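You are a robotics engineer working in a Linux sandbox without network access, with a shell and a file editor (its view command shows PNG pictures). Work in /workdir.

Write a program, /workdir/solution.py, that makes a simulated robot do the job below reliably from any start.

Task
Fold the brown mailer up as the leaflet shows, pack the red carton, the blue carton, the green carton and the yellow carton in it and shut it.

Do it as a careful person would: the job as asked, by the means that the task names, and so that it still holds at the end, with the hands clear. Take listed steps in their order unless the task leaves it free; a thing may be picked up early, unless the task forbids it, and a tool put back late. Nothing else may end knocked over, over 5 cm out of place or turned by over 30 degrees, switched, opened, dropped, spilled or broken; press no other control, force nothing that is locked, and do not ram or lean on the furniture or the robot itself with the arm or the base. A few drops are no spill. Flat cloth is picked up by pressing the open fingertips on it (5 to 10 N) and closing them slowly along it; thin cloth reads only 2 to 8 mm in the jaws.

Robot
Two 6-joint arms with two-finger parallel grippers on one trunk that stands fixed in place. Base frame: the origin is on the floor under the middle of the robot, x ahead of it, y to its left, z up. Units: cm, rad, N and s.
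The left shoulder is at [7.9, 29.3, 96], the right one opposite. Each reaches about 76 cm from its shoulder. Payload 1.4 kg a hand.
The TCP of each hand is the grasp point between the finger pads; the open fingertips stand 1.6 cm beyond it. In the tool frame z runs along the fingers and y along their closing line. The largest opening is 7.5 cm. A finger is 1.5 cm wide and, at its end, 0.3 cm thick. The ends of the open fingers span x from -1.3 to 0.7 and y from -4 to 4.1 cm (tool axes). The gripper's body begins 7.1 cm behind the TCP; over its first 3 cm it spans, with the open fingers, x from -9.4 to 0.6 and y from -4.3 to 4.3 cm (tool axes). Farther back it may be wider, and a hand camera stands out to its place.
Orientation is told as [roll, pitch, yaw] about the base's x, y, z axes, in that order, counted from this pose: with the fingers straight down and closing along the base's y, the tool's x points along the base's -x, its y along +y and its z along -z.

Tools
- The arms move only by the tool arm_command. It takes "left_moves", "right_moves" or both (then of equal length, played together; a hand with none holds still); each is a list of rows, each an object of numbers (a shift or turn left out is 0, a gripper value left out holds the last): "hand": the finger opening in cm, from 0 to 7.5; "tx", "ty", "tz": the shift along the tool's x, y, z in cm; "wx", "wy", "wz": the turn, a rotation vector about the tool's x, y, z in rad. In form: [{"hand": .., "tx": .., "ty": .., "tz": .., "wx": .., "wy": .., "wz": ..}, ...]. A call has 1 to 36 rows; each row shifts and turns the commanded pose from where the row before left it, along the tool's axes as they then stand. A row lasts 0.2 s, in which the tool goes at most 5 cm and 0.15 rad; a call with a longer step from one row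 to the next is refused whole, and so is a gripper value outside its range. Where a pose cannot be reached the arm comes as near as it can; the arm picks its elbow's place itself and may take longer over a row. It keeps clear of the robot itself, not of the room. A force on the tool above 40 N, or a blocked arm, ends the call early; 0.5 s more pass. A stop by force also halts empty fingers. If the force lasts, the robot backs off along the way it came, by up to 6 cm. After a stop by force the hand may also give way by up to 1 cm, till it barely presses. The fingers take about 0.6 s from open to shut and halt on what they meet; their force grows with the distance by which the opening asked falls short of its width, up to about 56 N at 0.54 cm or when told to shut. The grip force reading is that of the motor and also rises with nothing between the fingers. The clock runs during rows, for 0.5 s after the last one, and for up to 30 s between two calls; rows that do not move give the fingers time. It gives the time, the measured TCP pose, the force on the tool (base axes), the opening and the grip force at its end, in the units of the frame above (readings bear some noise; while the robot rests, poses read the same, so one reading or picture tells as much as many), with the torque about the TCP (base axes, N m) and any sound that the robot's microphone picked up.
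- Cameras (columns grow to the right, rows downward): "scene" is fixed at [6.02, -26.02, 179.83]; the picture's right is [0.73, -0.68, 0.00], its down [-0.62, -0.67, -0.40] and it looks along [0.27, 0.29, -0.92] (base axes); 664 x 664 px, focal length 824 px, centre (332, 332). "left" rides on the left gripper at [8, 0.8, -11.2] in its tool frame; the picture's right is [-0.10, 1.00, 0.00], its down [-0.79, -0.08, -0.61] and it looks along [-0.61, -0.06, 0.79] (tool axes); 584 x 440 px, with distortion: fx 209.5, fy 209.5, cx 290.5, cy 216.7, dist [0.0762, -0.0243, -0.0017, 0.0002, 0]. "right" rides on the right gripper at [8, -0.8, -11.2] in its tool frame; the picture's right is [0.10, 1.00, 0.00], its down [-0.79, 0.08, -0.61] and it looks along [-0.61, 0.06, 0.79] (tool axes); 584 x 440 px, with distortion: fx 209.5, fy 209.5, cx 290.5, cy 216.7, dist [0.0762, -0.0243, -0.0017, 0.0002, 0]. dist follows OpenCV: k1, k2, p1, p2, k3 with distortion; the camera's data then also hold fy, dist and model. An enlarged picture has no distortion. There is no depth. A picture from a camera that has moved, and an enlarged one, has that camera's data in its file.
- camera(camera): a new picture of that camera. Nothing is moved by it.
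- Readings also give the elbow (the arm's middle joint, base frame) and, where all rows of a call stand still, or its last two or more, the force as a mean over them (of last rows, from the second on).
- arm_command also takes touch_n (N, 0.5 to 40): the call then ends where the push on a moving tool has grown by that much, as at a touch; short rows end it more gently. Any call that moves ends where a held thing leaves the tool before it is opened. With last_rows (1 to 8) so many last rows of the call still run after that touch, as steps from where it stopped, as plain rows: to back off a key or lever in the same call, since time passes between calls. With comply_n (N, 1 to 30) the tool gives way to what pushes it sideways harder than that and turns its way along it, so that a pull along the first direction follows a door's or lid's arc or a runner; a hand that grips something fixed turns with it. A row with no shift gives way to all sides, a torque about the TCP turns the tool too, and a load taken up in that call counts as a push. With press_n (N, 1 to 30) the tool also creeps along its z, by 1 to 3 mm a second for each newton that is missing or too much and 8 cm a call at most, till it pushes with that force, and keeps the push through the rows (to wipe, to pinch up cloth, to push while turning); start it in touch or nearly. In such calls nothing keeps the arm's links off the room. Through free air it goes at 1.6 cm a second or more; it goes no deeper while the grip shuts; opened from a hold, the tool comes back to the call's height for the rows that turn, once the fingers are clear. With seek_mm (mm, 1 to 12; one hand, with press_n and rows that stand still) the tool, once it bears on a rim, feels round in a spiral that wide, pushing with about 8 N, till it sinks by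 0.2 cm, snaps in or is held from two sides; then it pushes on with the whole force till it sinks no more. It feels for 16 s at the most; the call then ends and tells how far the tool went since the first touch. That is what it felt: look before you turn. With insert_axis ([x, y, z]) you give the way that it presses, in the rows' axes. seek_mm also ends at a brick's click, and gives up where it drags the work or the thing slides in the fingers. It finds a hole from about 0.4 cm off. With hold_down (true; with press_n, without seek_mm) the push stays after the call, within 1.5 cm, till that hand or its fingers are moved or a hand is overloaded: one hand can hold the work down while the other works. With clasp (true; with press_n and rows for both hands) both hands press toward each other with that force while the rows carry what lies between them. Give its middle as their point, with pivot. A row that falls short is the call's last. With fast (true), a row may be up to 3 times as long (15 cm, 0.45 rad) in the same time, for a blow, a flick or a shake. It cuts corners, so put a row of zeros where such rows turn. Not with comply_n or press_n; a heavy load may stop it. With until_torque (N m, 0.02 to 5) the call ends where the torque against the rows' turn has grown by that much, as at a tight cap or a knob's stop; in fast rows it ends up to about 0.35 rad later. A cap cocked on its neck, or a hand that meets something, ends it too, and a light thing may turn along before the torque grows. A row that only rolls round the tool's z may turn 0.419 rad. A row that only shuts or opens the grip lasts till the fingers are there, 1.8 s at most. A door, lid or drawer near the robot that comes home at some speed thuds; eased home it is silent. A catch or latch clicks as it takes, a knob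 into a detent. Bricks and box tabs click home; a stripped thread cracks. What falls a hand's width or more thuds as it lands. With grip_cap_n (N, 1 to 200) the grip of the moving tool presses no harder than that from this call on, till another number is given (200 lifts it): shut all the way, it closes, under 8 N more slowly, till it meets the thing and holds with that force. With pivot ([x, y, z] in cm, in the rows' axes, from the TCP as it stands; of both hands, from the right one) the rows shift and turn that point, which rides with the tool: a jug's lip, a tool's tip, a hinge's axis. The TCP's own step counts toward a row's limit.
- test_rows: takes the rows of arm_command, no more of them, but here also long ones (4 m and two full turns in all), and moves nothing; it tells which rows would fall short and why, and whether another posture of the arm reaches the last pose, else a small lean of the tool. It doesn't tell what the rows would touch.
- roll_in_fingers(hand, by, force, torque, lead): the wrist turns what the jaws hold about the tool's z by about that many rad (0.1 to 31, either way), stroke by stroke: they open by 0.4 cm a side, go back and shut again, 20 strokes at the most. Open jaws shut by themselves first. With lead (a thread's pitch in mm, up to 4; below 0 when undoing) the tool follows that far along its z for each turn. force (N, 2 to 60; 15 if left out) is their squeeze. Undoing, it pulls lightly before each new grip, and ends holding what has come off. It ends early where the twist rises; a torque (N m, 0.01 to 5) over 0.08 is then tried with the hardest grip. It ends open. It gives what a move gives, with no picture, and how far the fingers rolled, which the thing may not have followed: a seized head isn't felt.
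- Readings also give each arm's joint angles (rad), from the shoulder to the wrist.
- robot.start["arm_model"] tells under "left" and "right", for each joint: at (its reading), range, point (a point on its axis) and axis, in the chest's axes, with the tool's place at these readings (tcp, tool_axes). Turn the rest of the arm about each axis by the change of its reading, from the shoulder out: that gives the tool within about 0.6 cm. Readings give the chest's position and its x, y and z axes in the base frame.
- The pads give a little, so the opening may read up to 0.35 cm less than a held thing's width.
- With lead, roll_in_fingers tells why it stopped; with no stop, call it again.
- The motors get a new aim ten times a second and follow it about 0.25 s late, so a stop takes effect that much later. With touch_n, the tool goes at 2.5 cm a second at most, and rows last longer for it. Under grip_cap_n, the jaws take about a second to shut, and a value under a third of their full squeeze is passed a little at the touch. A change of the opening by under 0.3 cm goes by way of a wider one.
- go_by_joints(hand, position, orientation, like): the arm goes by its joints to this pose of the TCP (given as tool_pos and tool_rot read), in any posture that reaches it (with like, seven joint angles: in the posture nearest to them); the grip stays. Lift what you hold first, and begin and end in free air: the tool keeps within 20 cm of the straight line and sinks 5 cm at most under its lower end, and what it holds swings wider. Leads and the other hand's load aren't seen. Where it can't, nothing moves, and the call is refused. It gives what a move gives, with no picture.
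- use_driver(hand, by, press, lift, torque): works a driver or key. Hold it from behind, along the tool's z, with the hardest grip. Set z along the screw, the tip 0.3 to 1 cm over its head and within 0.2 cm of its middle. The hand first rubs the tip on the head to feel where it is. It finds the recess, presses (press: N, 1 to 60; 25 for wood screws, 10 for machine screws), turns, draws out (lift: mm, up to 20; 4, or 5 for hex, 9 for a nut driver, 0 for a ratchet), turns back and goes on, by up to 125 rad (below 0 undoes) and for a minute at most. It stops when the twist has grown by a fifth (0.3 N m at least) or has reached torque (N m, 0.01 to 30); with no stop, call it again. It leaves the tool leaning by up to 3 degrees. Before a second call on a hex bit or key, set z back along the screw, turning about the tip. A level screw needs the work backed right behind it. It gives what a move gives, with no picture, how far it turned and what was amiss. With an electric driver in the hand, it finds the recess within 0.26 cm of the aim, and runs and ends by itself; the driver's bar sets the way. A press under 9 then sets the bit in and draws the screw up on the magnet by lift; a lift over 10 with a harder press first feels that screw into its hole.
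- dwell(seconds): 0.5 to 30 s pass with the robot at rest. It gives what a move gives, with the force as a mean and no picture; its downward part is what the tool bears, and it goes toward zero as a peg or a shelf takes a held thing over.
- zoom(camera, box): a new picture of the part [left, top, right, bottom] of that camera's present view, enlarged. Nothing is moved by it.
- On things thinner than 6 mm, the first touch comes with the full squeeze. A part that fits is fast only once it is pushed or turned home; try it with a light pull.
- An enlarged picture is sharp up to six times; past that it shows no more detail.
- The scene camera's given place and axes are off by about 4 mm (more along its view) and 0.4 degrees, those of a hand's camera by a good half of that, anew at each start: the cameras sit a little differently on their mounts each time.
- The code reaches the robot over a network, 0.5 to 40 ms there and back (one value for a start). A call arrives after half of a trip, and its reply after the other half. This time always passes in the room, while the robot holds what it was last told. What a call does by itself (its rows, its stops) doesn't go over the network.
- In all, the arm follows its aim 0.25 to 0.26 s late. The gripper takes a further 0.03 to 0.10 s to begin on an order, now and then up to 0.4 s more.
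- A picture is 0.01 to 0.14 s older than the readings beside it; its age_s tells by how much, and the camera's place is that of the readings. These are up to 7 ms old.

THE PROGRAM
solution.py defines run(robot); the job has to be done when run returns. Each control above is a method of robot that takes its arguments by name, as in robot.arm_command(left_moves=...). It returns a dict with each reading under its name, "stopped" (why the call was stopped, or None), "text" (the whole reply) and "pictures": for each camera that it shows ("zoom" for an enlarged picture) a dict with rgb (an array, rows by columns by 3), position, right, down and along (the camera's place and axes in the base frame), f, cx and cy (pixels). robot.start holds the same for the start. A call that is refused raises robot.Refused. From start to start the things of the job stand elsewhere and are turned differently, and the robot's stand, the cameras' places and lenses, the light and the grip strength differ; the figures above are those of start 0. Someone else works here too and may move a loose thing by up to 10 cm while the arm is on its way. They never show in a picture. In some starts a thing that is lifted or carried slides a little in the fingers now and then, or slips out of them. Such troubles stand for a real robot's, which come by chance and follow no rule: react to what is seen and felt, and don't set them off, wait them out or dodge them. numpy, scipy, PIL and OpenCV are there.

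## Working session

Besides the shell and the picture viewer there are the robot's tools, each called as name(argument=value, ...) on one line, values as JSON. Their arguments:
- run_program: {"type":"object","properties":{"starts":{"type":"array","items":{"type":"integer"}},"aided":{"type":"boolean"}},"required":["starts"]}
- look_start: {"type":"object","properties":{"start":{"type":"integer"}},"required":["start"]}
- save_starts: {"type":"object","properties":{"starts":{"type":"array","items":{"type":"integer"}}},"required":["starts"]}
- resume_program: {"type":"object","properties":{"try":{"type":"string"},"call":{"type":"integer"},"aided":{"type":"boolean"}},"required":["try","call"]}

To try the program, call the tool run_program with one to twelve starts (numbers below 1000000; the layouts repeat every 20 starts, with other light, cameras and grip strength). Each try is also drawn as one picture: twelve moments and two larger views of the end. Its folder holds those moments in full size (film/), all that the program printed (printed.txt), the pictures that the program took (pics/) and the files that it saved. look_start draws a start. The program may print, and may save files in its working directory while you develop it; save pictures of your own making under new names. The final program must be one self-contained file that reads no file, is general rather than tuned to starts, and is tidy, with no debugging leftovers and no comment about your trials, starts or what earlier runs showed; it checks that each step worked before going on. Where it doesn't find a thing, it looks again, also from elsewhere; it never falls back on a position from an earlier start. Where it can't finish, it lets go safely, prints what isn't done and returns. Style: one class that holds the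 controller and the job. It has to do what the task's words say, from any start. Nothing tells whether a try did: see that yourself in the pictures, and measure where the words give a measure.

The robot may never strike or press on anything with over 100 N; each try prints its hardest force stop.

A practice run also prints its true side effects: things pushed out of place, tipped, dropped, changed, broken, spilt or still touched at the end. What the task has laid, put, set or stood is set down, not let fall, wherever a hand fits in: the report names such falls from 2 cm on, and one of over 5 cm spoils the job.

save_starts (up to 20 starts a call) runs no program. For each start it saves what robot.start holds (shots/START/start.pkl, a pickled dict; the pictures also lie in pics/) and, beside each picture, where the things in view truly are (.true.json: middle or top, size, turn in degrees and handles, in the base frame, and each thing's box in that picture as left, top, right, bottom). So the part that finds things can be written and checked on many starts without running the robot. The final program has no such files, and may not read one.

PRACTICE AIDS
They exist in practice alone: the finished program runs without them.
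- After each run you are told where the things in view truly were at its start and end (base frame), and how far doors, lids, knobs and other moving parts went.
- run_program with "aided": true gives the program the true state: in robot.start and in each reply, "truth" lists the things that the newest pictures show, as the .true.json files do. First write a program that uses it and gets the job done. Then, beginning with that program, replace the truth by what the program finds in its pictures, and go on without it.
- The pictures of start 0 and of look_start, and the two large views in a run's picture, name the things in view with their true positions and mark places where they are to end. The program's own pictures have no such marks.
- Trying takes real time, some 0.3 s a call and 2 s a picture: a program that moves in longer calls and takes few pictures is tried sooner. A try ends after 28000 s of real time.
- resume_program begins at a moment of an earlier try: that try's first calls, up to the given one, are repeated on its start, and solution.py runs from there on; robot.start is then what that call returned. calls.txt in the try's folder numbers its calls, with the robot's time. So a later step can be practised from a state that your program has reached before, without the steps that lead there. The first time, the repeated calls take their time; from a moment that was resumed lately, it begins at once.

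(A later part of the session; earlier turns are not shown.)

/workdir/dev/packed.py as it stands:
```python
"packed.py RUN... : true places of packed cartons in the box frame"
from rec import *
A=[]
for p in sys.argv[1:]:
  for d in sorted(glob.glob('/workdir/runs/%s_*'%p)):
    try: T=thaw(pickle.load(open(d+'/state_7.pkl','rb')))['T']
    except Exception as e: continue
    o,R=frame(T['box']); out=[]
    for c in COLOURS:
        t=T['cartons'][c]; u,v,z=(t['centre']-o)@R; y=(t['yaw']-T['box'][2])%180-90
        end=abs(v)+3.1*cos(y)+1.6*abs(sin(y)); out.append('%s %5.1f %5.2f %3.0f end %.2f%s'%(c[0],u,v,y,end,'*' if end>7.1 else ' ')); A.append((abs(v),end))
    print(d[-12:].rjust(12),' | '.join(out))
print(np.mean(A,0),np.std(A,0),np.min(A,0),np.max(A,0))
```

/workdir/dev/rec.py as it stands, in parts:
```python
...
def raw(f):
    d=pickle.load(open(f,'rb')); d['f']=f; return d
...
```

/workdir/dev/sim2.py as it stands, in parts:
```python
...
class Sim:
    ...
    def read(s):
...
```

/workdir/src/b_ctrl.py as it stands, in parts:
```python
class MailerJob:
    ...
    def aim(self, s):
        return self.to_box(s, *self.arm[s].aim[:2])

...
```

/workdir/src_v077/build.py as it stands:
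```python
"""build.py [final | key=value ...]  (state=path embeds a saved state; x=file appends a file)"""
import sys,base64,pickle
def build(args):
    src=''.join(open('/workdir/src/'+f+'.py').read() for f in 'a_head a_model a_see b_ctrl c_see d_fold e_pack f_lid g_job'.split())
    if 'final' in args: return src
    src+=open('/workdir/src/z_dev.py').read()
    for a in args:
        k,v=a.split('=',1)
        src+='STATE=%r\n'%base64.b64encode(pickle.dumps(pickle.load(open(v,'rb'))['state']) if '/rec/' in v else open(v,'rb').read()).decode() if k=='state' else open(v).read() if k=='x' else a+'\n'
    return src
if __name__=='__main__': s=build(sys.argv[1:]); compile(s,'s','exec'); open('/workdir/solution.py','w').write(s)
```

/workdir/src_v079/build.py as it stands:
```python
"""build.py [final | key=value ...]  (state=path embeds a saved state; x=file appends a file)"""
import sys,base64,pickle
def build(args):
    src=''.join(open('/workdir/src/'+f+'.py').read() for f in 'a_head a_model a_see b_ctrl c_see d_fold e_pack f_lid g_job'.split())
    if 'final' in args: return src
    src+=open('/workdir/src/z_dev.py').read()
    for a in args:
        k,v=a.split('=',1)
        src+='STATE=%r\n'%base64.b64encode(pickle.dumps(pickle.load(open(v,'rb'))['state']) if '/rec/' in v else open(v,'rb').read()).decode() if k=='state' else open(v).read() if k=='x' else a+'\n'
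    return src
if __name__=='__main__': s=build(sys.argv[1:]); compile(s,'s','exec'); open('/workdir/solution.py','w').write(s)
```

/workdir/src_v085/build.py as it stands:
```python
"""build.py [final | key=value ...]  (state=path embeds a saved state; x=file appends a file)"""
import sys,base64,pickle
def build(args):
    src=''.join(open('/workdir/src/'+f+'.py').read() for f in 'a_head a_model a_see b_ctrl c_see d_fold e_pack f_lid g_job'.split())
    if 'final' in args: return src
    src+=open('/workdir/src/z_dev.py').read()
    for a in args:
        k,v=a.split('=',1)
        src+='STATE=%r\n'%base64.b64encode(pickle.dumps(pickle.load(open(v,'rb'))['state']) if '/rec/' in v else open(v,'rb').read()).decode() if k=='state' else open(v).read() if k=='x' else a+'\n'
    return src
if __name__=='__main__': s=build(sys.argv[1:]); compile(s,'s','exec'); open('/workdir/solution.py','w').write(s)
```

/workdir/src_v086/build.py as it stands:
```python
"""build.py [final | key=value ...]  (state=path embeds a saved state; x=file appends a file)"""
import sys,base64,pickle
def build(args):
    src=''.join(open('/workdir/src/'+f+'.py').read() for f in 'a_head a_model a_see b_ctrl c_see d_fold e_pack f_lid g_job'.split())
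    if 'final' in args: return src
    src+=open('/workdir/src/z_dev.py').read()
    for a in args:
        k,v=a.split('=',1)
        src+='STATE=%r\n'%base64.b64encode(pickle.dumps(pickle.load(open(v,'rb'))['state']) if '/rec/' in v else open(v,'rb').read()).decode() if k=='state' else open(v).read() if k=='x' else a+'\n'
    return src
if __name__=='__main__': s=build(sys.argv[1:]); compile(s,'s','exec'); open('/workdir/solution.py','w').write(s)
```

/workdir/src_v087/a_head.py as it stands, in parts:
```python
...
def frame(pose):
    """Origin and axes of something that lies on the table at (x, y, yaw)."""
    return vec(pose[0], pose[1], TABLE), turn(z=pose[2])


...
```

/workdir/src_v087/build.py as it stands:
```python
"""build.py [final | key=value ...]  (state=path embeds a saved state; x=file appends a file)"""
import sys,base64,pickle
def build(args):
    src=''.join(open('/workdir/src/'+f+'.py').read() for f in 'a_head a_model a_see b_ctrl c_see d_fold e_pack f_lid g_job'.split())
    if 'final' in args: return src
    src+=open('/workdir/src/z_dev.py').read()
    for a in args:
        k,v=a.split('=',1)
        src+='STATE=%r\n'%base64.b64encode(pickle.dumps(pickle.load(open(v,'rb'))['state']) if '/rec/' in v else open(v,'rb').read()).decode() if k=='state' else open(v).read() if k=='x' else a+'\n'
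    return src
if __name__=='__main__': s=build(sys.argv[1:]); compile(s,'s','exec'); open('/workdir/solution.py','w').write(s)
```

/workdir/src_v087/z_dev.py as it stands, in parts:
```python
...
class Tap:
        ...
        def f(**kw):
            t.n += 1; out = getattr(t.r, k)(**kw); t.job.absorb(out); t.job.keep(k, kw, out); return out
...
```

run_program(starts=[243,143,211,91,250,138,173,160], aided=true)

```text
start 243: the program ran to its end; ended at 926 s after 616 calls; force stops 0; side effects: none; picture: runs/091_start243/film.png
truly, at the start (base frame, cm): brown mailer middle [33.4, 13.6, 74.1], turned -90.0 degrees; red carton middle [42.4, 36.0, 75.0], turned 20.0 degrees; brown mailer inside top [33.8, 13.6, 74.3], turned -90.0 degrees; blue carton middle [49.9, -8.8, 75.0], turned -11.0 degrees; green carton middle [50.6, 34.1, 75.0], turned 70.0 degrees; yellow carton middle [55.6, -0.5, 75.0], turned 110.0 degrees; brown mailer left front ear middle [25.6, 24.3, 74.1], turned to -0.0 degrees (shut 90.0, open 0.0); brown mailer left wall top middle [33.3, 28.3, 74.1], turned to -0.0 degrees (shut 90.0, open 0.0); brown mailer left inner wall middle [33.3, 31.3, 74.1], turned to -0.0 degrees (shut 90.0, open 0.0); brown mailer left outer wall middle [33.3, 25.2, 74.1], turned to -0.0 degrees (shut 90.0, open 0.0); brown mailer left back ear middle [41.1, 24.4, 74.1], turned to 0.0 degrees (shut 90.0, open 0.0); brown mailer front wall middle [25.5, 13.6, 74.1], turned to 0.0 degrees (shut 90.0, open 0.0); brown mailer back wall middle [41.3, 13.6, 74.1], turned to -0.0 degrees (shut 90.0, open 0.0); brown mailer left lid wing middle [49.0, 23.4, 74.1], turned to 0.0 degrees (shut 90.0, open 0.0); brown mailer right front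 ear middle [25.7, 2.8, 74.1], turned to -0.0 degrees (shut 90.0, open 0.0); brown mailer lid middle [49.0, 13.7, 74.1], turned to -0.0 degrees (shut 90.0, open 0.0)
truly, at the end (base frame, cm): brown mailer middle [37.6, 6.6, 74.1], turned -87.0 degrees; red carton middle [40.7, 9.9, 75.3], turned -87.0 degrees; brown mailer inside top [38.0, 6.6, 74.3], turned -87.0 degrees; blue carton middle [41.1, 3.4, 75.3], turned 93.0 degrees; green carton middle [37.5, 9.8, 75.3], turned -88.0 degrees; yellow carton middle [36.9, 2.9, 75.3], turned 93.0 degrees; brown mailer right wall top middle [38.0, -1.9, 79.7], turned to 80.9 degrees (shut 90.0, open 0.0); brown mailer left wall top middle [37.2, 15.1, 79.7], turned to 80.2 degrees (shut 90.0, open 0.0); brown mailer right outer wall middle [38.0, -2.2, 76.9], turned to 89.6 degrees (shut 90.0, open 0.0); brown mailer left outer wall middle [37.2, 15.5, 76.9], turned to 89.6 degrees (shut 90.0, open 0.0); brown mailer right front ear middle [34.9, -2.0, 76.9], turned to 89.4 degrees (shut 90.0, open 0.0); brown mailer right inner wall middle [38.0, -1.5, 77.1], turned to 98.2 degrees (shut 90.0, open 0.0); brown mailer left back ear middle [40.0, 15.3, 76.7], turned to 89.5 degrees (shut 90.0, open 0.0); brown mailer right lid wing middle [38.0, -1.0, 77.4], turned to 93.0 degrees (shut 90.0, open 0.0); brown mailer left inner wall middle [37.2, 14.7, 77.1], turned to 98.9 degrees (shut 90.0, open 0.0); brown mailer right back ear middle [40.8, -1.8, 76.7], turned to 89.5 degrees (shut 90.0, open 0.0)
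truly, parts that move: brown mailer left front ear turns from 90 (shut) to 0 (open) degrees: -0 at the start, -30.7 to 147.6 on the way, 89.4 at the end; brown mailer left wall top turns from 90 (shut) to 0 (open) degrees: -0 at the start, -0 to 98.7 on the way, 80.2 at the end; brown mailer left inner wall turns from 90 (shut) to 0 (open) degrees: -0 at the start, -0 to 111.8 on the way, 98.9 at the end; brown mailer left outer wall turns from 90 (shut) to 0 (open) degrees: -0 at the start, -0 to 90.5 on the way, 89.6 at the end; brown mailer left back ear turns from 90 (shut) to 0 (open) degrees: 0 at the start, -21.7 to 142.5 on the way, 89.5 at the end; brown mailer front wall turns from 90 (shut) to 0 (open) degrees: 0 at the start, 0 to 149.3 on the way, 85.6 at the end; brown mailer back wall turns from 90 (shut) to 0 (open) degrees: -0 at the start, -0.1 to 152.6 on the way, 91.4 at the end; brown mailer left lid wing turns from 90 (shut) to 0 (open) degrees: 0 at the start, 0 to 164.3 on the way, 94.3 at the end

start 143: the program ran to its end; ended at 936 s after 643 calls; force stops 0; side effects: none; picture: runs/091_start143/film.png
truly, at the start (base frame, cm): brown mailer middle [33.4, 13.6, 74.1], turned -90.0 degrees; red carton middle [42.4, 36.0, 75.0], turned 20.0 degrees; brown mailer inside top [33.8, 13.6, 74.3], turned -90.0 degrees; blue carton middle [49.9, -8.8, 75.0], turned -11.0 degrees; green carton middle [50.6, 34.1, 75.0], turned 70.0 degrees; yellow carton middle [55.6, -0.5, 75.0], turned 110.0 degrees; brown mailer left inner wall middle [33.3, 31.3, 74.1], turned to -0.0 degrees (shut 90.0, open 0.0); brown mailer left wall top middle [33.3, 28.3, 74.1], turned to -0.0 degrees (shut 90.0, open 0.0); brown mailer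 left outer wall middle [33.3, 25.2, 74.1], turned to -0.0 degrees (shut 90.0, open 0.0); brown mailer left back ear middle [41.1, 24.4, 74.1], turned to 0.0 degrees (shut 90.0, open 0.0); brown mailer left front ear middle [25.6, 24.3, 74.1], turned to -0.0 degrees (shut 90.0, open 0.0); brown mailer left lid wing middle [49.0, 23.4, 74.1], turned to 0.0 degrees (shut 90.0, open 0.0); brown mailer back wall middle [41.3, 13.6, 74.1], turned to -0.0 degrees (shut 90.0, open 0.0); brown mailer front wall middle [25.5, 13.6, 74.1], turned to 0.0 degrees (shut 90.0, open 0.0); brown mailer lid middle [49.0, 13.7, 74.1], turned to -0.0 degrees (shut 90.0, open 0.0); brown mailer tuck flap middle [56.4, 13.7, 74.1], turned to -0.0 degrees (shut 90.0, open 0.0)
truly, at the end (base frame, cm): brown mailer middle [37.9, 6.6, 74.1], turned -87.0 degrees; red carton middle [41.0, 9.8, 75.3], turned -87.0 degrees; brown mailer inside top [38.3, 6.7, 74.3], turned -87.0 degrees; blue carton middle [41.4, 2.9, 75.3], turned 93.0 degrees; green carton middle [37.8, 9.4, 75.3], turned -87.0 degrees; yellow carton middle [36.6, 2.8, 75.3], turned 93.0 degrees; brown mailer right wall top middle [38.4, -1.9, 79.7], turned to 81.3 degrees (shut 90.0, open 0.0); brown mailer left wall top middle [37.5, 15.1, 79.7], turned to 80.6 degrees (shut 90.0, open 0.0); brown mailer right outer wall middle [38.4, -2.2, 76.9], turned to 89.5 degrees (shut 90.0, open 0.0); brown mailer left outer wall middle [37.5, 15.5, 76.9], turned to 89.6 degrees (shut 90.0, open 0.0); brown mailer right front ear middle [35.3, -2.0, 76.9], turned to 89.4 degrees (shut 90.0, open 0.0); brown mailer right inner wall middle [38.3, -1.5, 77.1], turned to 97.9 degrees (shut 90.0, open 0.0); brown mailer left back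 ear middle [40.3, 15.3, 76.7], turned to 89.5 degrees (shut 90.0, open 0.0); brown mailer left inner wall middle [37.5, 14.8, 77.1], turned to 98.5 degrees (shut 90.0, open 0.0); brown mailer right lid wing middle [38.4, -0.9, 77.4], turned to 93.9 degrees (shut 90.0, open 0.0); brown mailer right back ear middle [41.2, -1.7, 76.7], turned to 89.5 degrees (shut 90.0, open 0.0)
truly, parts that move: brown mailer left inner wall turns from 90 (shut) to 0 (open) degrees: -0 at the start, -0 to 110.7 on the way, 98.5 at the end; brown mailer left wall top turns from 90 (shut) to 0 (open) degrees: -0 at the start, -0 to 98.5 on the way, 80.6 at the end; brown mailer left outer wall turns from 90 (shut) to 0 (open) degrees: -0 at the start, -0 to 90.5 on the way, 89.6 at the end; brown mailer left back ear turns from 90 (shut) to 0 (open) degrees: 0 at the start, -18.6 to 141.9 on the way, 89.5 at the end; brown mailer left front ear turns from 90 (shut) to 0 (open) degrees: -0 at the start, -31.3 to 151.1 on the way, 89.4 at the end; brown mailer left lid wing turns from 90 (shut) to 0 (open) degrees: 0 at the start, 0 to 162.4 on the way, 93.5 at the end; brown mailer back wall turns from 90 (shut) to 0 (open) degrees: -0 at the start, -0 to 150.9 on the way, 91.4 at the end; brown mailer front wall turns from 90 (shut) to 0 (open) degrees: 0 at the start, 0 to 149.5 on the way, 86.3 at the end

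start 211: the program ran to its end; ended at 915 s after 607 calls; force stops 0; side effects: none; picture: runs/091_start211/film.png
truly, at the start (base frame, cm): brown mailer middle [43.8, 0.8, 74.1], turned -76.0 degrees; red carton middle [52.0, 22.7, 75.0], turned -72.0 degrees; brown mailer inside top [44.1, 0.9, 74.3], turned -76.0 degrees; blue carton middle [36.7, -21.5, 75.0], turned -22.0 degrees; green carton middle [61.3, 21.0, 75.0], turned -130.0 degrees; yellow carton middle [59.0, -12.7, 75.0], turned -166.0 degrees; brown mailer left inner wall middle [39.5, 18.0, 74.1], turned to -0.0 degrees (shut 90.0, open 0.0); brown mailer right front ear middle [38.8, -11.5, 74.1], turned to -0.0 degrees (shut 90.0, open 0.0); brown mailer left wall top middle [40.2, 15.1, 74.1], turned to -0.0 degrees (shut 90.0, open 0.0); brown mailer front wall middle [36.1, -1.1, 74.1], turned to 0.0 degrees (shut 90.0, open 0.0); brown mailer left outer wall middle [41.0, 12.1, 74.1], turned to -0.0 degrees (shut 90.0, open 0.0); brown mailer left front ear middle [33.6, 9.3, 74.1], turned to -0.0 degrees (shut 90.0, open 0.0); brown mailer right outer wall middle [46.5, -10.5, 74.1], turned to -0.0 degrees (shut 90.0, open 0.0); brown mailer left back ear middle [48.7, 13.1, 74.1], turned to 0.0 degrees (shut 90.0, open 0.0); brown mailer right wall top middle [47.3, -13.5, 74.1], turned to -0.0 degrees (shut 90.0, open 0.0); brown mailer right inner wall middle [48.0, -16.4, 74.1], turned to -0.0 degrees (shut 90.0, open 0.0)
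truly, at the end (base frame, cm): brown mailer middle [40.3, 4.0, 74.1], turned -88.0 degrees; red carton middle [43.1, 7.4, 75.3], turned -87.0 degrees; brown mailer inside top [40.7, 4.0, 74.3], turned -88.0 degrees; blue carton middle [43.7, 1.1, 75.3], turned 92.0 degrees; green carton middle [39.6, 7.1, 75.3], turned 92.0 degrees; yellow carton middle [39.3, 0.7, 75.3], turned -87.0 degrees; brown mailer left wall top middle [40.0, 12.5, 79.7], turned to 81.3 degrees (shut 90.0, open 0.0); brown mailer right wall top middle [40.7, -4.5, 79.7], turned to 82.0 degrees (shut 90.0, open 0.0); brown mailer left outer wall middle [40.0, 12.9, 76.9], turned to 89.5 degrees (shut 90.0, open 0.0); brown mailer right outer wall middle [40.7, -4.8, 76.9], turned to 89.5 degrees (shut 90.0, open 0.0); brown mailer left inner wall middle [40.0, 12.2, 77.1], turned to 97.8 degrees (shut 90.0, open 0.0); brown mailer left back ear middle [42.8, 12.7, 76.7], turned to 89.5 degrees (shut 90.0, open 0.0); brown mailer left front ear middle [36.9, 12.4, 76.9], turned to 89.4 degrees (shut 90.0, open 0.0); brown mailer right front ear middle [37.6, -4.6, 76.9], turned to 89.4 degrees (shut 90.0, open 0.0); brown mailer left lid wing middle [40.1, 11.6, 77.4], turned to 94.2 degrees (shut 90.0, open 0.0); brown mailer right inner wall middle [40.6, -4.1, 77.1], turned to 97.2 degrees (shut 90.0, open 0.0)
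truly, parts that move: brown mailer left inner wall turns from 90 (shut) to 0 (open) degrees: -0 at the start, -0 to 105.4 on the way, 97.8 at the end; brown mailer right front ear turns from 90 (shut) to 0 (open) degrees: -0 at the start, -66.2 to 144.7 on the way, 89.4 at the end; brown mailer left wall top turns from 90 (shut) to 0 (open) degrees: -0 at the start, -0 to 99.1 on the way, 81.3 at the end; brown mailer front wall turns from 90 (shut) to 0 (open) degrees: 0 at the start, 0 to 159.1 on the way, 86 at the end; brown mailer left outer wall turns from 90 (shut) to 0 (open) degrees: -0 at the start, -0.7 to 90.5 on the way, 89.5 at the end; brown mailer left front ear turns from 90 (shut) to 0 (open) degrees: -0 at the start, -66.2 to 146.4 on the way, 89.4 at the end; brown mailer right outer wall turns from 90 (shut) to 0 (open) degrees: -0 at the start, -0 to 90.5 on the way, 89.5 at the end; brown mailer left back ear turns from 90 (shut) to 0 (open) degrees: 0 at the start, -13.5 to 144.7 on the way, 89.5 at the end

start 91: the program ran to its end; ended at 936 s after 638 calls; force stops 0; side effects: none; picture: runs/091_start91/film.png
truly, at the start (base frame, cm): brown mailer middle [43.8, 0.8, 74.1], turned -76.0 degrees; red carton middle [52.0, 22.7, 75.0], turned -72.0 degrees; brown mailer inside top [44.1, 0.9, 74.3], turned -76.0 degrees; blue carton middle [36.7, -21.5, 75.0], turned -22.0 degrees; green carton middle [61.3, 21.0, 75.0], turned -130.0 degrees; yellow carton middle [59.0, -12.7, 75.0], turned -166.0 degrees; brown mailer right front ear middle [38.8, -11.5, 74.1], turned to -0.0 degrees (shut 90.0, open 0.0); brown mailer right wall top middle [47.3, -13.5, 74.1], turned to -0.0 degrees (shut 90.0, open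 0.0); brown mailer right inner wall middle [48.0, -16.4, 74.1], turned to -0.0 degrees (shut 90.0, open 0.0); brown mailer right outer wall middle [46.5, -10.5, 74.1], turned to -0.0 degrees (shut 90.0, open 0.0); brown mailer front wall middle [36.1, -1.1, 74.1], turned to 0.0 degrees (shut 90.0, open 0.0); brown mailer right back ear middle [53.9, -7.7, 74.1], turned to 0.0 degrees (shut 90.0, open 0.0); brown mailer back wall middle [51.4, 2.7, 74.1], turned to -0.0 degrees (shut 90.0, open 0.0); brown mailer left front ear middle [33.6, 9.3, 74.1], turned to -0.0 degrees (shut 90.0, open 0.0); brown mailer right lid wing middle [61.3, -4.8, 74.1], turned to 0.0 degrees (shut 90.0, open 0.0); brown mailer left outer wall middle [41.0, 12.1, 74.1], turned to -0.0 degrees (shut 90.0, open 0.0)
truly, at the end (base frame, cm): brown mailer middle [40.2, 4.4, 74.1], turned -87.0 degrees; red carton middle [42.9, 7.8, 75.3], turned -84.0 degrees; brown mailer inside top [40.6, 4.5, 74.3], turned -87.0 degrees; blue carton middle [43.6, 1.3, 75.3], turned 94.0 degrees; green carton middle [38.9, 7.8, 75.9], turned 92.0 degrees; yellow carton middle [39.2, 1.3, 75.3], turned -87.0 degrees; brown mailer left wall top middle [39.7, 13.0, 79.7], turned to 81.5 degrees (shut 90.0, open 0.0); brown mailer right wall top middle [40.6, -4.1, 79.7], turned to 82.1 degrees (shut 90.0, open 0.0); brown mailer left outer wall middle [39.7, 13.3, 76.9], turned to 89.5 degrees (shut 90.0, open 0.0); brown mailer right outer wall middle [40.7, -4.4, 76.9], turned to 89.5 degrees (shut 90.0, open 0.0); brown mailer right front ear middle [37.6, -4.2, 76.9], turned to 89.4 degrees (shut 90.0, open 0.0); brown mailer left back ear middle [42.6, 13.1, 76.7], turned to 89.5 degrees (shut 90.0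, open 0.0); brown mailer left inner wall middle [39.8, 12.6, 77.1], turned to 97.6 degrees (shut 90.0, open 0.0); brown mailer right inner wall middle [40.6, -3.7, 77.1], turned to 97.1 degrees (shut 90.0, open 0.0); brown mailer left front ear middle [36.7, 12.8, 76.9], turned to 89.4 degrees (shut 90.0, open 0.0); brown mailer left lid wing middle [39.9, 12.0, 77.4], turned to 94.7 degrees (shut 90.0, open 0.0)
truly, parts that move: brown mailer right front ear turns from 90 (shut) to 0 (open) degrees: -0 at the start, -63.3 to 143.9 on the way, 89.4 at the end; brown mailer right wall top turns from 90 (shut) to 0 (open) degrees: -0 at the start, -1 to 98.7 on the way, 82.1 at the end; brown mailer right inner wall turns from 90 (shut) to 0 (open) degrees: -0 at the start, -0 to 110.8 on the way, 97.1 at the end; brown mailer right outer wall turns from 90 (shut) to 0 (open) degrees: -0 at the start, -0.2 to 90.5 on the way, 89.5 at the end; brown mailer front wall turns from 90 (shut) to 0 (open) degrees: 0 at the start, 0 to 158.1 on the way, 86.2 at the end; brown mailer right back ear turns from 90 (shut) to 0 (open) degrees: 0 at the start, -42.5 to 142.5 on the way, 89.5 at the end; brown mailer back wall turns from 90 (shut) to 0 (open) degrees: -0 at the start, -0 to 152.4 on the way, 91.4 at the end; brown mailer left front ear turns from 90 (shut) to 0 (open) degrees: -0 at the start, -63.3 to 142.9 on the way, 89.4 at the end

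start 250: the program ran to its end; ended at 969 s after 653 calls; force stops 0; side effects: none; picture: runs/091_start250/film.png
truly, at the start (base frame, cm): brown mailer middle [41.6, 9.3, 74.1], turned -115.0 degrees; red carton middle [54.9, 30.6, 75.0], turned 147.0 degrees; brown mailer inside top [41.9, 9.1, 74.3], turned -115.0 degrees; blue carton middle [47.2, -12.3, 75.0], turned 166.0 degrees; green carton middle [58.8, 19.8, 75.0], turned -65.0 degrees; yellow carton middle [61.2, -12.1, 75.0], turned -148.0 degrees; brown mailer left front ear middle [39.0, 22.3, 74.1], turned to -0.0 degrees (shut 90.0, open 0.0); brown mailer left inner wall middle [48.9, 25.4, 74.1], turned to -0.0 degrees (shut 90.0, open 0.0); brown mailer left wall top middle [47.7, 22.6, 74.1], turned to -0.0 degrees (shut 90.0, open 0.0); brown mailer right inner wall middle [34.2, -6.8, 74.1], turned to -0.0 degrees (shut 90.0, open 0.0); brown mailer left outer wall middle [46.4, 19.8, 74.1], turned to -0.0 degrees (shut 90.0, open 0.0)
truly, at the end (base frame, cm): brown mailer middle [36.2, 2.5, 74.1], turned -87.0 degrees; red carton middle [38.8, 6.3, 75.3], turned 94.0 degrees; brown mailer inside top [36.6, 2.6, 74.3], turned -87.0 degrees; blue carton middle [34.9, 6.4, 75.3], turned -85.0 degrees; green carton middle [39.7, -0.3, 75.3], turned -87.0 degrees; yellow carton middle [35.4, -0.7, 75.3], turned -87.0 degrees; brown mailer left wall top middle [35.7, 11.0, 79.7], turned to 81.7 degrees (shut 90.0, open 0.0); brown mailer right wall top middle [36.7, -6.0, 79.7], turned to 81.8 degrees (shut 90.0, open 0.0); brown mailer left outer wall middle [35.7, 11.4, 76.9], turned to 89.5 degrees (shut 90.0, open 0.0); brown mailer right outer wall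 middle [36.8, -6.3, 76.9], turned to 89.5 degrees (shut 90.0, open 0.0); brown mailer left back ear middle [38.6, 11.2, 76.7], turned to 89.5 degrees (shut 90.0, open 0.0); brown mailer left inner wall middle [35.7, 10.7, 77.1], turned to 97.4 degrees (shut 90.0, open 0.0); brown mailer right front ear middle [33.6, -6.1, 76.9], turned to 89.4 degrees (shut 90.0, open 0.0); brown mailer left front ear middle [32.6, 10.9, 76.9], turned to 89.4 degrees (shut 90.0, open 0.0); brown mailer right inner wall middle [36.7, -5.6, 77.1], turned to 97.4 degrees (shut 90.0, open 0.0); brown mailer left lid wing middle [35.8, 10.1, 77.4], turned to 93.3 degrees (shut 90.0, open 0.0)
truly, parts that move: brown mailer left front ear turns from 90 (shut) to 0 (open) degrees: -0 at the start, -54.9 to 143.2 on the way, 89.4 at the end; brown mailer left inner wall turns from 90 (shut) to 0 (open) degrees: -0 at the start, -0 to 111.1 on the way, 97.4 at the end; brown mailer left wall top turns from 90 (shut) to 0 (open) degrees: -0 at the start, -0 to 99.4 on the way, 81.7 at the end; brown mailer right inner wall turns from 90 (shut) to 0 (open) degrees: -0 at the start, -0 to 112.5 on the way, 97.4 at the end; brown mailer left outer wall turns from 90 (shut) to 0 (open) degrees: -0 at the start, -0 to 90.5 on the way, 89.5 at the end; brown mailer front wall turns from 90 (shut) to 0 (open) degrees: 0 at the start, 0 to 155.7 on the way, 85.9 at the end; brown mailer left back ear turns from 90 (shut) to 0 (open) degrees: 0 at the start, -24.1 to 147 on the way, 89.5 at the end; brown mailer back wall turns from 90 (shut) to 0 (open) degrees: -0 at the start, -0 to 153.6 on the way, 91.4 at the end

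start 138: the program ran to its end; ended at 933 s after 614 calls; force stops 0; side effects: none; picture: runs/091_start138/film.png
truly, at the start (base frame, cm): brown mailer middle [33.4, -9.3, 74.1], turned -99.0 degrees; red carton middle [45.1, 9.4, 75.0], turned -80.0 degrees; brown mailer inside top [33.8, -9.4, 74.3], turned -99.0 degrees; blue carton middle [41.1, -29.3, 75.0], turned 29.0 degrees; green carton middle [53.5, 6.1, 75.0], turned 137.0 degrees; yellow carton middle [51.9, -29.0, 75.0], turned -134.0 degrees; brown mailer right inner wall middle [30.7, -26.8, 74.1], turned to -0.0 degrees (shut 90.0, open 0.0); brown mailer right wall top middle [31.1, -23.8, 74.1], turned to -0.0 degrees (shut 90.0, open 0.0); brown mailer right outer wall middle [31.6, -20.8, 74.1], turned to -0.0 degrees (shut 90.0, open 0.0); brown mailer right back ear middle [39.4, -21.1, 74.1], turned to 0.0 degrees (shut 90.0, open 0.0); brown mailer right front ear middle [24.1, -18.7, 74.1], turned to -0.0 degrees (shut 90.0, open 0.0); brown mailer right lid wing middle [47.4, -21.4, 74.1], turned to 0.0 degrees (shut 90.0, open 0.0); brown mailer back wall middle [41.3, -10.6, 74.1], turned to -0.0 degrees (shut 90.0, open 0.0); brown mailer front wall middle [25.7, -8.1, 74.1], turned to 0.0 degrees (shut 90.0, open 0.0); brown mailer lid middle [48.9, -11.8, 74.1], turned to -0.0 degrees (shut 90.0, open 0.0); brown mailer tuck flap middle [56.2, -12.9, 74.1], turned to -0.0 degrees (shut 90.0, open 0.0)
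truly, at the end (base frame, cm): brown mailer middle [37.7, -8.2, 74.1], turned -91.0 degrees; red carton middle [40.9, -5.3, 75.3], turned -90.0 degrees; brown mailer inside top [38.1, -8.3, 74.3], turned -91.0 degrees; blue carton middle [40.8, -11.9, 75.3], turned 89.0 degrees; yellow carton middle [37.5, -12.0, 75.3], turned -90.0 degrees; brown mailer left wall top middle [37.8, 0.3, 79.7], turned to 81.2 degrees (shut 90.0, open 0.0); brown mailer right wall top middle [37.6, -16.8, 79.7], turned to 81.7 degrees (shut 90.0, open 0.0); brown mailer left outer wall middle [37.8, 0.6, 76.9], turned to 89.5 degrees (shut 90.0, open 0.0); brown mailer right outer wall middle [37.6, -17.1, 76.9], turned to 89.5 degrees (shut 90.0, open 0.0); brown mailer left front ear middle [34.7, 0.3, 76.9], turned to 89.4 degrees (shut 90.0, open 0.0); brown mailer left inner wall middle [37.8, -0.1, 77.1], turned to 98.0 degrees (shut 90.0, open 0.0); brown mailer right inner wall middle [37.6, -16.4, 77.1], turned to 97.5 degrees (shut 90.0, open 0.0); brown mailer left back ear middle [40.6, 0.2, 76.7], turned to 89.5 degrees (shut 90.0, open 0.0); brown mailer right back ear middle [40.4, -16.8, 76.7], turned to 89.5 degrees (shut 90.0, open 0.0); brown mailer left lid wing middle [37.8, -0.6, 77.4], turned to 92.4 degrees (shut 90.0, open 0.0); brown mailer right front ear middle [34.5, -16.7, 76.9], turned to 89.4 degrees (shut 90.0, open 0.0)
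truly, parts that move: brown mailer right inner wall turns from 90 (shut) to 0 (open) degrees: -0 at the start, -0 to 111.5 on the way, 97.5 at the end; brown mailer right wall top turns from 90 (shut) to 0 (open) degrees: -0 at the start, -0 to 98.3 on the way, 81.7 at the end; brown mailer right outer wall turns from 90 (shut) to 0 (open) degrees: -0 at the start, -0 to 90.5 on the way, 89.5 at the end; brown mailer right back ear turns from 90 (shut) to 0 (open) degrees: 0 at the start, -8.3 to 141.6 on the way, 89.5 at the end; brown mailer right front ear turns from 90 (shut) to 0 (open) degrees: -0 at the start, -30.5 to 147.6 on the way, 89.4 at the end; brown mailer right lid wing turns from 90 (shut) to 0 (open) degrees: 0 at the start, 0 to 162.2 on the way, 93.3 at the end; brown mailer back wall turns from 90 (shut) to 0 (open) degrees: -0 at the start, -0.1 to 151.3 on the way, 91.4 at the end; brown mailer front wall turns from 90 (shut) to 0 (open) degrees: 0 at the start, 0 to 149.2 on the way, 86 at the end

start 173: the program ran to its end; ended at 1000 s after 704 calls; force stops 0; side effects: none; picture: runs/091_start173/film.png
truly, at the start (base frame, cm): brown mailer middle [29.3, 9.2, 74.1], turned -120.0 degrees; red carton middle [45.3, 19.9, 75.0], turned -70.0 degrees; brown mailer inside top [29.7, 9.0, 74.3], turned -120.0 degrees; blue carton middle [40.2, -19.1, 75.0], turned 75.0 degrees; green carton middle [51.7, 22.2, 75.0], turned -101.0 degrees; yellow carton middle [48.0, -14.7, 75.0], turned 172.0 degrees; brown mailer right lid wing middle [38.2, -7.0, 74.1], turned to 0.0 degrees (shut 90.0, open 0.0); brown mailer right back ear middle [30.8, -3.9, 74.1], turned to 0.0 degrees (shut 90.0, open 0.0); brown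 mailer right wall top middle [22.1, -3.5, 74.1], turned to -0.0 degrees (shut 90.0, open 0.0); brown mailer right inner wall middle [20.6, -6.1, 74.1], turned to -0.0 degrees (shut 90.0, open 0.0); brown mailer right outer wall middle [23.6, -0.8, 74.1], turned to -0.0 degrees (shut 90.0, open 0.0); brown mailer lid middle [42.9, 1.5, 74.1], turned to -0.0 degrees (shut 90.0, open 0.0); brown mailer back wall middle [36.2, 5.3, 74.1], turned to -0.0 degrees (shut 90.0, open 0.0); brown mailer left outer wall middle [35.1, 19.3, 74.1], turned to -0.0 degrees (shut 90.0, open 0.0); brown mailer front wall middle [22.5, 13.1, 74.1], turned to 0.0 degrees (shut 90.0, open 0.0); brown mailer left front ear middle [27.9, 22.4, 74.1], turned to -0.0 degrees (shut 90.0, open 0.0)
truly, at the end (base frame, cm): brown mailer middle [33.5, 7.5, 74.1], turned -88.0 degrees; red carton middle [36.7, 10.9, 75.3], turned -88.0 degrees; brown mailer inside top [33.9, 7.5, 74.3], turned -88.0 degrees; blue carton middle [36.9, 4.1, 75.3], turned 92.0 degrees; yellow carton middle [32.3, 3.2, 76.3], turned -89.0 degrees; brown mailer right wall top middle [33.8, -1.1, 79.7], turned to 80.7 degrees (shut 90.0, open 0.0); brown mailer left wall top middle [33.2, 16.0, 79.7], turned to 80.5 degrees (shut 90.0, open 0.0); brown mailer right outer wall middle [33.8, -1.4, 76.9], turned to 89.6 degrees (shut 90.0, open 0.0); brown mailer left outer wall middle [33.2, 16.3, 76.9], turned to 89.6 degrees (shut 90.0, open 0.0); brown mailer right front ear middle [30.8, -1.2, 76.9], turned to 89.4 degrees (shut 90.0, open 0.0); brown mailer right inner wall middle [33.8, -0.7, 77.1], turned to 98.5 degrees (shut 90.0, open 0.0); brown mailer right lid wing middle [33.9, -0.3, 77.4], turned to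 88.9 degrees (shut 90.0, open 0.0); brown mailer right back ear middle [36.7, -1.0, 76.7], turned to 89.5 degrees (shut 90.0, open 0.0); brown mailer left inner wall middle [33.3, 15.6, 77.1], turned to 98.7 degrees (shut 90.0, open 0.0); brown mailer left back ear middle [36.1, 16.1, 76.7], turned to 89.5 degrees (shut 90.0, open 0.0); brown mailer left front ear middle [30.2, 15.9, 76.9], turned to 89.4 degrees (shut 90.0, open 0.0)
truly, parts that move: brown mailer right lid wing turns from 90 (shut) to 0 (open) degrees: 0 at the start, 0 to 165.7 on the way, 88.9 at the end; brown mailer right back ear turns from 90 (shut) to 0 (open) degrees: 0 at the start, -19.9 to 144 on the way, 89.5 at the end; brown mailer right wall top turns from 90 (shut) to 0 (open) degrees: -0 at the start, -0.9 to 98.5 on the way, 80.7 at the end; brown mailer right inner wall turns from 90 (shut) to 0 (open) degrees: -0 at the start, -0 to 110.6 on the way, 98.5 at the end; brown mailer right outer wall turns from 90 (shut) to 0 (open) degrees: -0 at the start, -0.5 to 90.5 on the way, 89.6 at the end; brown mailer lid turns from 90 (shut) to 0 (open) degrees: -0 at the start, -2.2 to 91.3 on the way, 91.3 at the end; brown mailer back wall turns from 90 (shut) to 0 (open) degrees: -0 at the start, -0.1 to 151.8 on the way, 91.4 at the end; brown mailer left outer wall turns from 90 (shut) to 0 (open) degrees: -0 at the start, -0.2 to 90.5 on the way, 89.6 at the end

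start 160: the program ran to its end; ended at 1129 s after 761 calls; force stops 0; side effects: none; picture: runs/091_start160/film.png
truly, at the start (base frame, cm): brown mailer middle [23.4, 1.6, 74.1], turned -111.0 degrees; red carton middle [45.8, 15.9, 75.0], turned -175.0 degrees; brown mailer inside top [23.8, 1.4, 74.3], turned -111.0 degrees; blue carton middle [39.7, -17.5, 75.0], turned -94.0 degrees; green carton middle [49.7, 22.9, 75.0], turned 155.0 degrees; yellow carton middle [50.1, -17.6, 75.0], turned -53.0 degrees; brown mailer right lid wing middle [34.6, -13.1, 74.1], turned to 0.0 degrees (shut 90.0, open 0.0); brown mailer right back ear middle [26.8, -11.2, 74.1], turned to 0.0 degrees (shut 90.0, open 0.0); brown mailer back wall middle [30.8, -1.3, 74.1], turned to -0.0 degrees (shut 90.0, open 0.0); brown mailer lid middle [38.0, -4.1, 74.1], turned to -0.0 degrees (shut 90.0, open 0.0); brown mailer left wall top middle [28.7, 15.3, 74.1], turned to -0.0 degrees (shut 90.0, open 0.0); brown mailer left outer wall middle [27.6, 12.4, 74.1], turned to -0.0 degrees (shut 90.0, open 0.0); brown mailer left inner wall middle [29.8, 18.1, 74.1], turned to -0.0 degrees (shut 90.0, open 0.0); brown mailer right outer wall middle [19.2, -9.2, 74.1], turned to -0.0 degrees (shut 90.0, open 0.0); brown mailer tuck flap middle [44.9, -6.8, 74.1], turned to -0.0 degrees (shut 90.0, open 0.0); brown mailer left back ear middle [34.5, 8.8, 74.1], turned to 0.0 degrees (shut 90.0, open 0.0)
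truly, at the end (base frame, cm): brown mailer middle [33.8, 0.5, 74.1], turned -88.0 degrees; brown mailer inside top [34.2, 0.5, 74.3], turned -88.0 degrees; blue carton middle [36.8, -2.6, 75.3], turned 93.0 degrees; yellow carton middle [32.4, -2.9, 75.3], turned -87.0 degrees; brown mailer right wall top middle [34.2, -8.0, 79.7], turned to 80.9 degrees (shut 90.0, open 0.0); brown mailer left wall top middle [33.5, 9.0, 79.7], turned to 80.1 degrees (shut 90.0, open 0.0); brown mailer right outer wall middle [34.2, -8.3, 76.9], turned to 89.6 degrees (shut 90.0, open 0.0); brown mailer left outer wall middle [33.4, 9.4, 76.9], turned to 89.6 degrees (shut 90.0, open 0.0); brown mailer right front ear middle [31.1, -8.1, 76.9], turned to 89.4 degrees (shut 90.0, open 0.0); brown mailer right inner wall middle [34.2, -7.6, 77.1], turned to 98.2 degrees (shut 90.0, open 0.0); brown mailer left back ear middle [36.3, 9.2, 76.7], turned to 89.5 degrees (shut 90.0, open 0.0); brown mailer left inner wall middle [33.5, 8.7, 77.1], turned to 99.0 degrees (shut 90.0, open 0.0); brown mailer left front ear middle [30.4, 8.9, 76.9], turned to 89.4 degrees (shut 90.0, open 0.0); brown mailer right lid wing middle [34.2, -7.0, 77.4], turned to 94.6 degrees (shut 90.0, open 0.0); brown mailer right back ear middle [37.0, -7.9, 76.7], turned to 89.5 degrees (shut 90.0, open 0.0); brown mailer left lid wing middle [33.6, 8.1, 77.4], turned to 93.1 degrees (shut 90.0, open 0.0)
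truly, parts that move: brown mailer right lid wing turns from 90 (shut) to 0 (open) degrees: 0 at the start, 0 to 165.1 on the way, 94.6 at the end; brown mailer right back ear turns from 90 (shut) to 0 (open) degrees: 0 at the start, -20.5 to 149.9 on the way, 89.5 at the end; brown mailer back wall turns from 90 (shut) to 0 (open) degrees: -0 at the start, -0.1 to 151.8 on the way, 91.4 at the end; brown mailer lid turns from 90 (shut) to 0 (open) degrees: -0 at the start, -3.5 to 91.3 on the way, 91.3 at the end; brown mailer left wall top turns from 90 (shut) to 0 (open) degrees: -0 at the start, -0.9 to 99.4 on the way, 80.1 at the end; brown mailer left outer wall turns from 90 (shut) to 0 (open) degrees: -0 at the start, -0 to 90.5 on the way, 89.6 at the end; brown mailer left inner wall turns from 90 (shut) to 0 (open) degrees: -0 at the start, -0 to 114.5 on the way, 99 at the end; brown mailer right outer wall turns from 90 (shut) to 0 (open) degrees: -0 at the start, -0 to 90.5 on the way, 89.6 at the end
```

```bash
cd /workdir && python3 dev/packed.py 091; for r in 91 173 243 138; do echo $r; awk '/MARK 6/{f=1} /MARK 7/{f=0} f' runs/091_start$r/log.txt | grep " pack \|put_down\|!!" | grep "@-1\.\|!!" | cut -c1-110; done
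```

```text
091_start138 r   3.4  2.84   0 end 5.94  | b   3.1 -3.46  -1 end 6.58  | g  -1.1  3.32   0 end 6.42  | y  -0.3 -3.50  -1 end 6.62 
091_start143 r   3.4  2.83   0 end 5.93  | b   3.4 -3.78   0 end 6.88  | g   0.1  2.60   0 end 5.70  | y  -1.5 -3.63  -1 end 6.75 
091_start160 r   3.3  3.30  -1 end 6.43  | b   3.0 -3.20   0 end 6.30  | g  -1.2  3.10   1 end 6.23  | y  -1.3 -3.30   0 end 6.40 
091_start173 r   3.4  3.24   0 end 6.34  | b   3.3 -3.37  -1 end 6.50  | g   0.2  1.92   0 end 5.02  | y  -1.5 -3.61   0 end 6.71 
091_start211 r   2.9  3.20   1 end 6.33  | b   3.4 -3.08   0 end 6.18  | g  -0.6  2.98   0 end 6.08  | y  -1.1 -3.24   0 end 6.34 
091_start243 r   3.4  3.10   0 end 6.20  | b   3.4 -3.30   0 end 6.40  | g   0.1  3.10  -1 end 6.23  | y  -0.8 -3.60   0 end 6.70 
091_start250 r   2.7  3.40   0 end 6.50  | b  -1.0  3.67   2 end 6.82  | g   3.3 -2.99   1 end 6.11  | y  -1.0 -3.04  -1 end 6.16 
/091_start91 r   2.9  3.15   3 end 6.33  | b   3.3 -3.06   0 end 6.16  | g  -1.0  3.42   0 end 6.52  | y  -1.1 -2.88  -1 end 6.01 
[3.19 6.31] [0.35 0.35] [1.92 5.02] [3.78 6.88]
91
452 670 pack l @-1.5,3.4,3.8 e-0.2,0.3,-0.0 F-1,0,2 w3.09  box 39.4,4.4,-0.5/0
453 671 pack l @-1.5,3.4,3.8 e0.0,-0.0,-0.1 F-0,0,0 w3.09  box 39.4,4.4,-0.5/0
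  !! stopped in row 7 (left hand): the force on the tool changed by as much as was asked; the commanded pose n
479 698 pack r @-1.5,4.1,3.8 e-0.1,0.2,0.0 F0,-0,1 w3.08  box 39.4,4.3,-0.5/0
480 699 pack r @-1.5,4.1,3.8 e0.1,0.1,-0.0 F-3,2,1 w3.08  box 39.4,4.3,-0.5/0
481 700 pack r @-1.5,4.1,3.8 e0.1,-0.0,-0.0 F-2,2,1 w3.08  box 39.4,4.3,-0.5/0
482 702 put_down r @-1.5,3.4,1.5 e0.7,-0.5,0.5 F0,1,4 w3.08  box 39.4,4.3,-0.5/0
483 703 put_down r @-1.5,3.4,1.5 e0.7,-0.5,0.3 F-0,1,2 w3.90  box 40.0,4.3,0.5/0
173
530 737 pack l @-1.5,3.4,3.8 e-0.3,0.0,0.1 F0,-0,2 w3.07  box 33.1,7.8,1.3/0
531 738 pack l @-1.5,3.4,3.8 e0.1,-0.2,0.1 F-0,1,0 w3.07  box 33.1,7.8,1.3/0
532 739 pack l @-1.5,3.4,3.8 e0.1,-0.1,0.0 F1,-1,1 w3.07  box 33.1,7.8,1.3/0
533 741 put_down l @-1.4,3.4,1.5 e1.9,-1.3,0.8 F-2,2,9 w3.07  box 33.6,8.0,-2.7/1
534 742 put_down l @-1.4,3.4,1.5 e2.3,-1.5,0.7 F-2,3,6 w3.88  box 33.7,8.0,-3.7/0
551 765 pack r @-1.5,4.1,3.8 e-0.3,0.2,-0.0 F0,1,1 w3.09  box 33.7,8.0,-3.7/0
552 766 pack r @-1.5,4.1,3.8 e-0.0,-0.1,-0.0 F-2,3,0 w3.09  box 33.7,8.0,-3.7/0
553 768 put_down r @-1.4,3.3,1.5 e0.0,0.0,0.6 F-1,4,13 w3.13  box 34.0,8.5,-3.7/0
554 770 put_down r @-1.4,3.3,1.5 e0.1,-0.2,0.0 F-1,3,2 w4.02  box 34.0,8.5,-3.7/0
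243
445 660 pack l @-1.5,3.3,3.8 e-0.3,0.2,-0.1 F-1,-1,1 w3.10  box 36.9,7.2,0.3/0
446 661 pack l @-1.5,3.3,3.8 e0.1,-0.1,-0.1 F-3,2,1 w3.10  box 36.9,7.2,0.3/0
447 663 put_down l @-1.4,3.4,1.5 e1.4,-0.9,0.8 F-5,4,10 w3.10  box 36.9,7.2,0.3/1
448 664 put_down l @-1.4,3.4,1.5 e1.8,-1.1,0.8 F-2,2,6 w4.06  box 36.9,7.2,0.3/0
466 692 pack l @-1.5,-4.0,3.8 e-0.1,0.1,0.0 F-2,2,2 w3.09  box 36.9,7.2,0.3/0
467 693 pack l @-1.5,-4.0,3.8 e0.0,0.0,-0.1 F-2,1,1 w3.09  box 36.9,7.2,0.3/0
468 695 put_down l @-1.4,-3.2,1.5 e0.7,-0.5,0.3 F-2,0,2 w3.09  box 36.9,7.2,0.3/1
469 696 put_down l @-1.4,-3.2,1.5 e0.8,-0.6,0.4 F0,1,2 w3.91  box 37.1,7.1,0.3/0
138
442 666 pack l @-1.5,3.4,3.8 e-0.2,0.2,-0.2 F-0,1,2 w3.10  box 37.0,-8.4,-0.3/0
443 667 pack l @-1.5,3.4,3.8 e0.1,0.1,-0.3 F-2,2,0 w3.10  box 37.0,-8.4,-0.3/0
444 668 pack l @-1.5,3.4,3.8 e0.1,-0.0,-0.2 F-2,3,1 w3.10  box 37.0,-8.4,-0.3/0
445 670 put_down l @-1.5,3.3,1.5 e0.1,-0.1,0.1 F-1,0,2 w3.10  box 37.0,-8.4,-0.3/0
446 671 put_down l @-1.5,3.3,1.5 e0.2,-0.2,0.0 F0,-0,0 w4.00  box 36.9,-8.3,-0.3/0
463 693 pack r @-1.5,4.1,3.8 e-0.2,0.2,0.2 F-1,-1,2 w3.09  box 36.9,-8.3,-0.3/0
464 694 pack r @-1.5,4.1,3.8 e0.1,-0.1,0.1 F-1,1,1 w3.09  box 36.9,-8.3,-0.3/0
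465 695 pack r @-1.5,4.1,3.8 e0.3,-0.1,0.1 F-3,1,0 w3.09  box 36.9,-8.3,-0.3/0
466 697 put_down r @-1.4,3.3,1.5 e1.4,-0.8,0.8 F-6,4,13 w3.09  box 36.9,-7.6,0.7/0
467 698 put_down r @-1.4,3.3,1.5 e1.8,-1.2,0.7 F-4,4,13 w3.97  box 37.2,-7.4,0.7/0
```

```bash
cd /workdir && cat > dev/front.py <<'E'
"front.py RUN... : front-row placements against the true place of the carton behind"
from rec import *
import os
out=[]
for d in [d for p in sys.argv[1:] for d in sorted(glob.glob('/workdir/runs/%s_*'%p))]:
    L=open(d+'/log.txt').read().split('\n'); recs=sorted(int(f[:4]) for f in os.listdir(d+'/rec')); last=-9
    for i,l in enumerate(L):
        if 'put_down' in l and re.search(r'@-[12]\.\d,-?[34]',l):
            w=l.split(); n=int(w[0])
            if n-last<3: continue
            last=n; s=1 if w[3]=='l' else -1; aim=np.array(w[4][1:].split(','),float); e=np.array(w[5][1:].split(','),float)
            r=raw(d+'/rec/%04d.pkl'%max(k for k in recs if k<n)); T=r['T']; o,R=frame(T['box'])
            P=[(t['centre']-o)@R for t in T['cartons'].values()]; b=min(P,key=lambda p:np.linalg.norm(p[:2]-[2.5,s*aim[1]]))
            err=float([x for x in L[:i] if x.startswith('  look')][-1].split('err ')[1].split(',')[0])
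            out.append((b[0]-aim[0]-err,'%.1f%s'%(b[0],'!' if e[2]>.45 or e[0]>.6 else ''),d[-3:]))
print(' '.join('%.1f(%s)'%x[:2]+(x[2] if '!' in x[1] else '') for x in sorted(out)))
E
python3 dev/front.py 085 086; python3 dev/front.py 091
```

```text
3.6(1.9!)t91 3.6(1.7) 3.7(1.9) 3.7(1.8) 3.8(2.0) 3.8(1.9) 3.8(1.9) 3.8(1.9!)173 3.8(1.9) 3.9(2.0) 3.9(2.0) 3.9(2.0) 3.9(2.1) 3.9(2.0) 3.9(2.1!)143 3.9(2.1) 3.9(2.1!)163 3.9(2.0) 3.9(2.2) 3.9(2.1) 3.9(2.1) 4.0(2.2) 4.0(2.1) 4.0(2.3) 4.0(2.1) 4.1(2.2) 4.1(2.1) 4.1(2.4) 4.1(2.3!)138 4.1(2.3) 4.1(2.2) 4.1(2.3) 4.1(2.3) 4.2(2.4) 4.2(2.3) 4.2(2.3) 4.2(2.4) 4.2(2.4) 4.2(2.4) 4.2(2.5) 4.2(2.3) 4.2(2.4!)143 4.3(2.5) 4.3(2.4) 4.4(2.4) 4.4(2.6) 4.4(2.4) 4.5(2.7)
3.7(2.2!)173 3.7(2.2) 3.7(2.2) 3.9(2.5!)243 3.9(2.4!)138 4.0(2.4) 4.0(2.6!)143 4.1(2.7!)t91 4.3(2.8!)143 4.4(2.8) 4.4(2.9) 4.7(3.3!)243 4.9(3.4!)173
```

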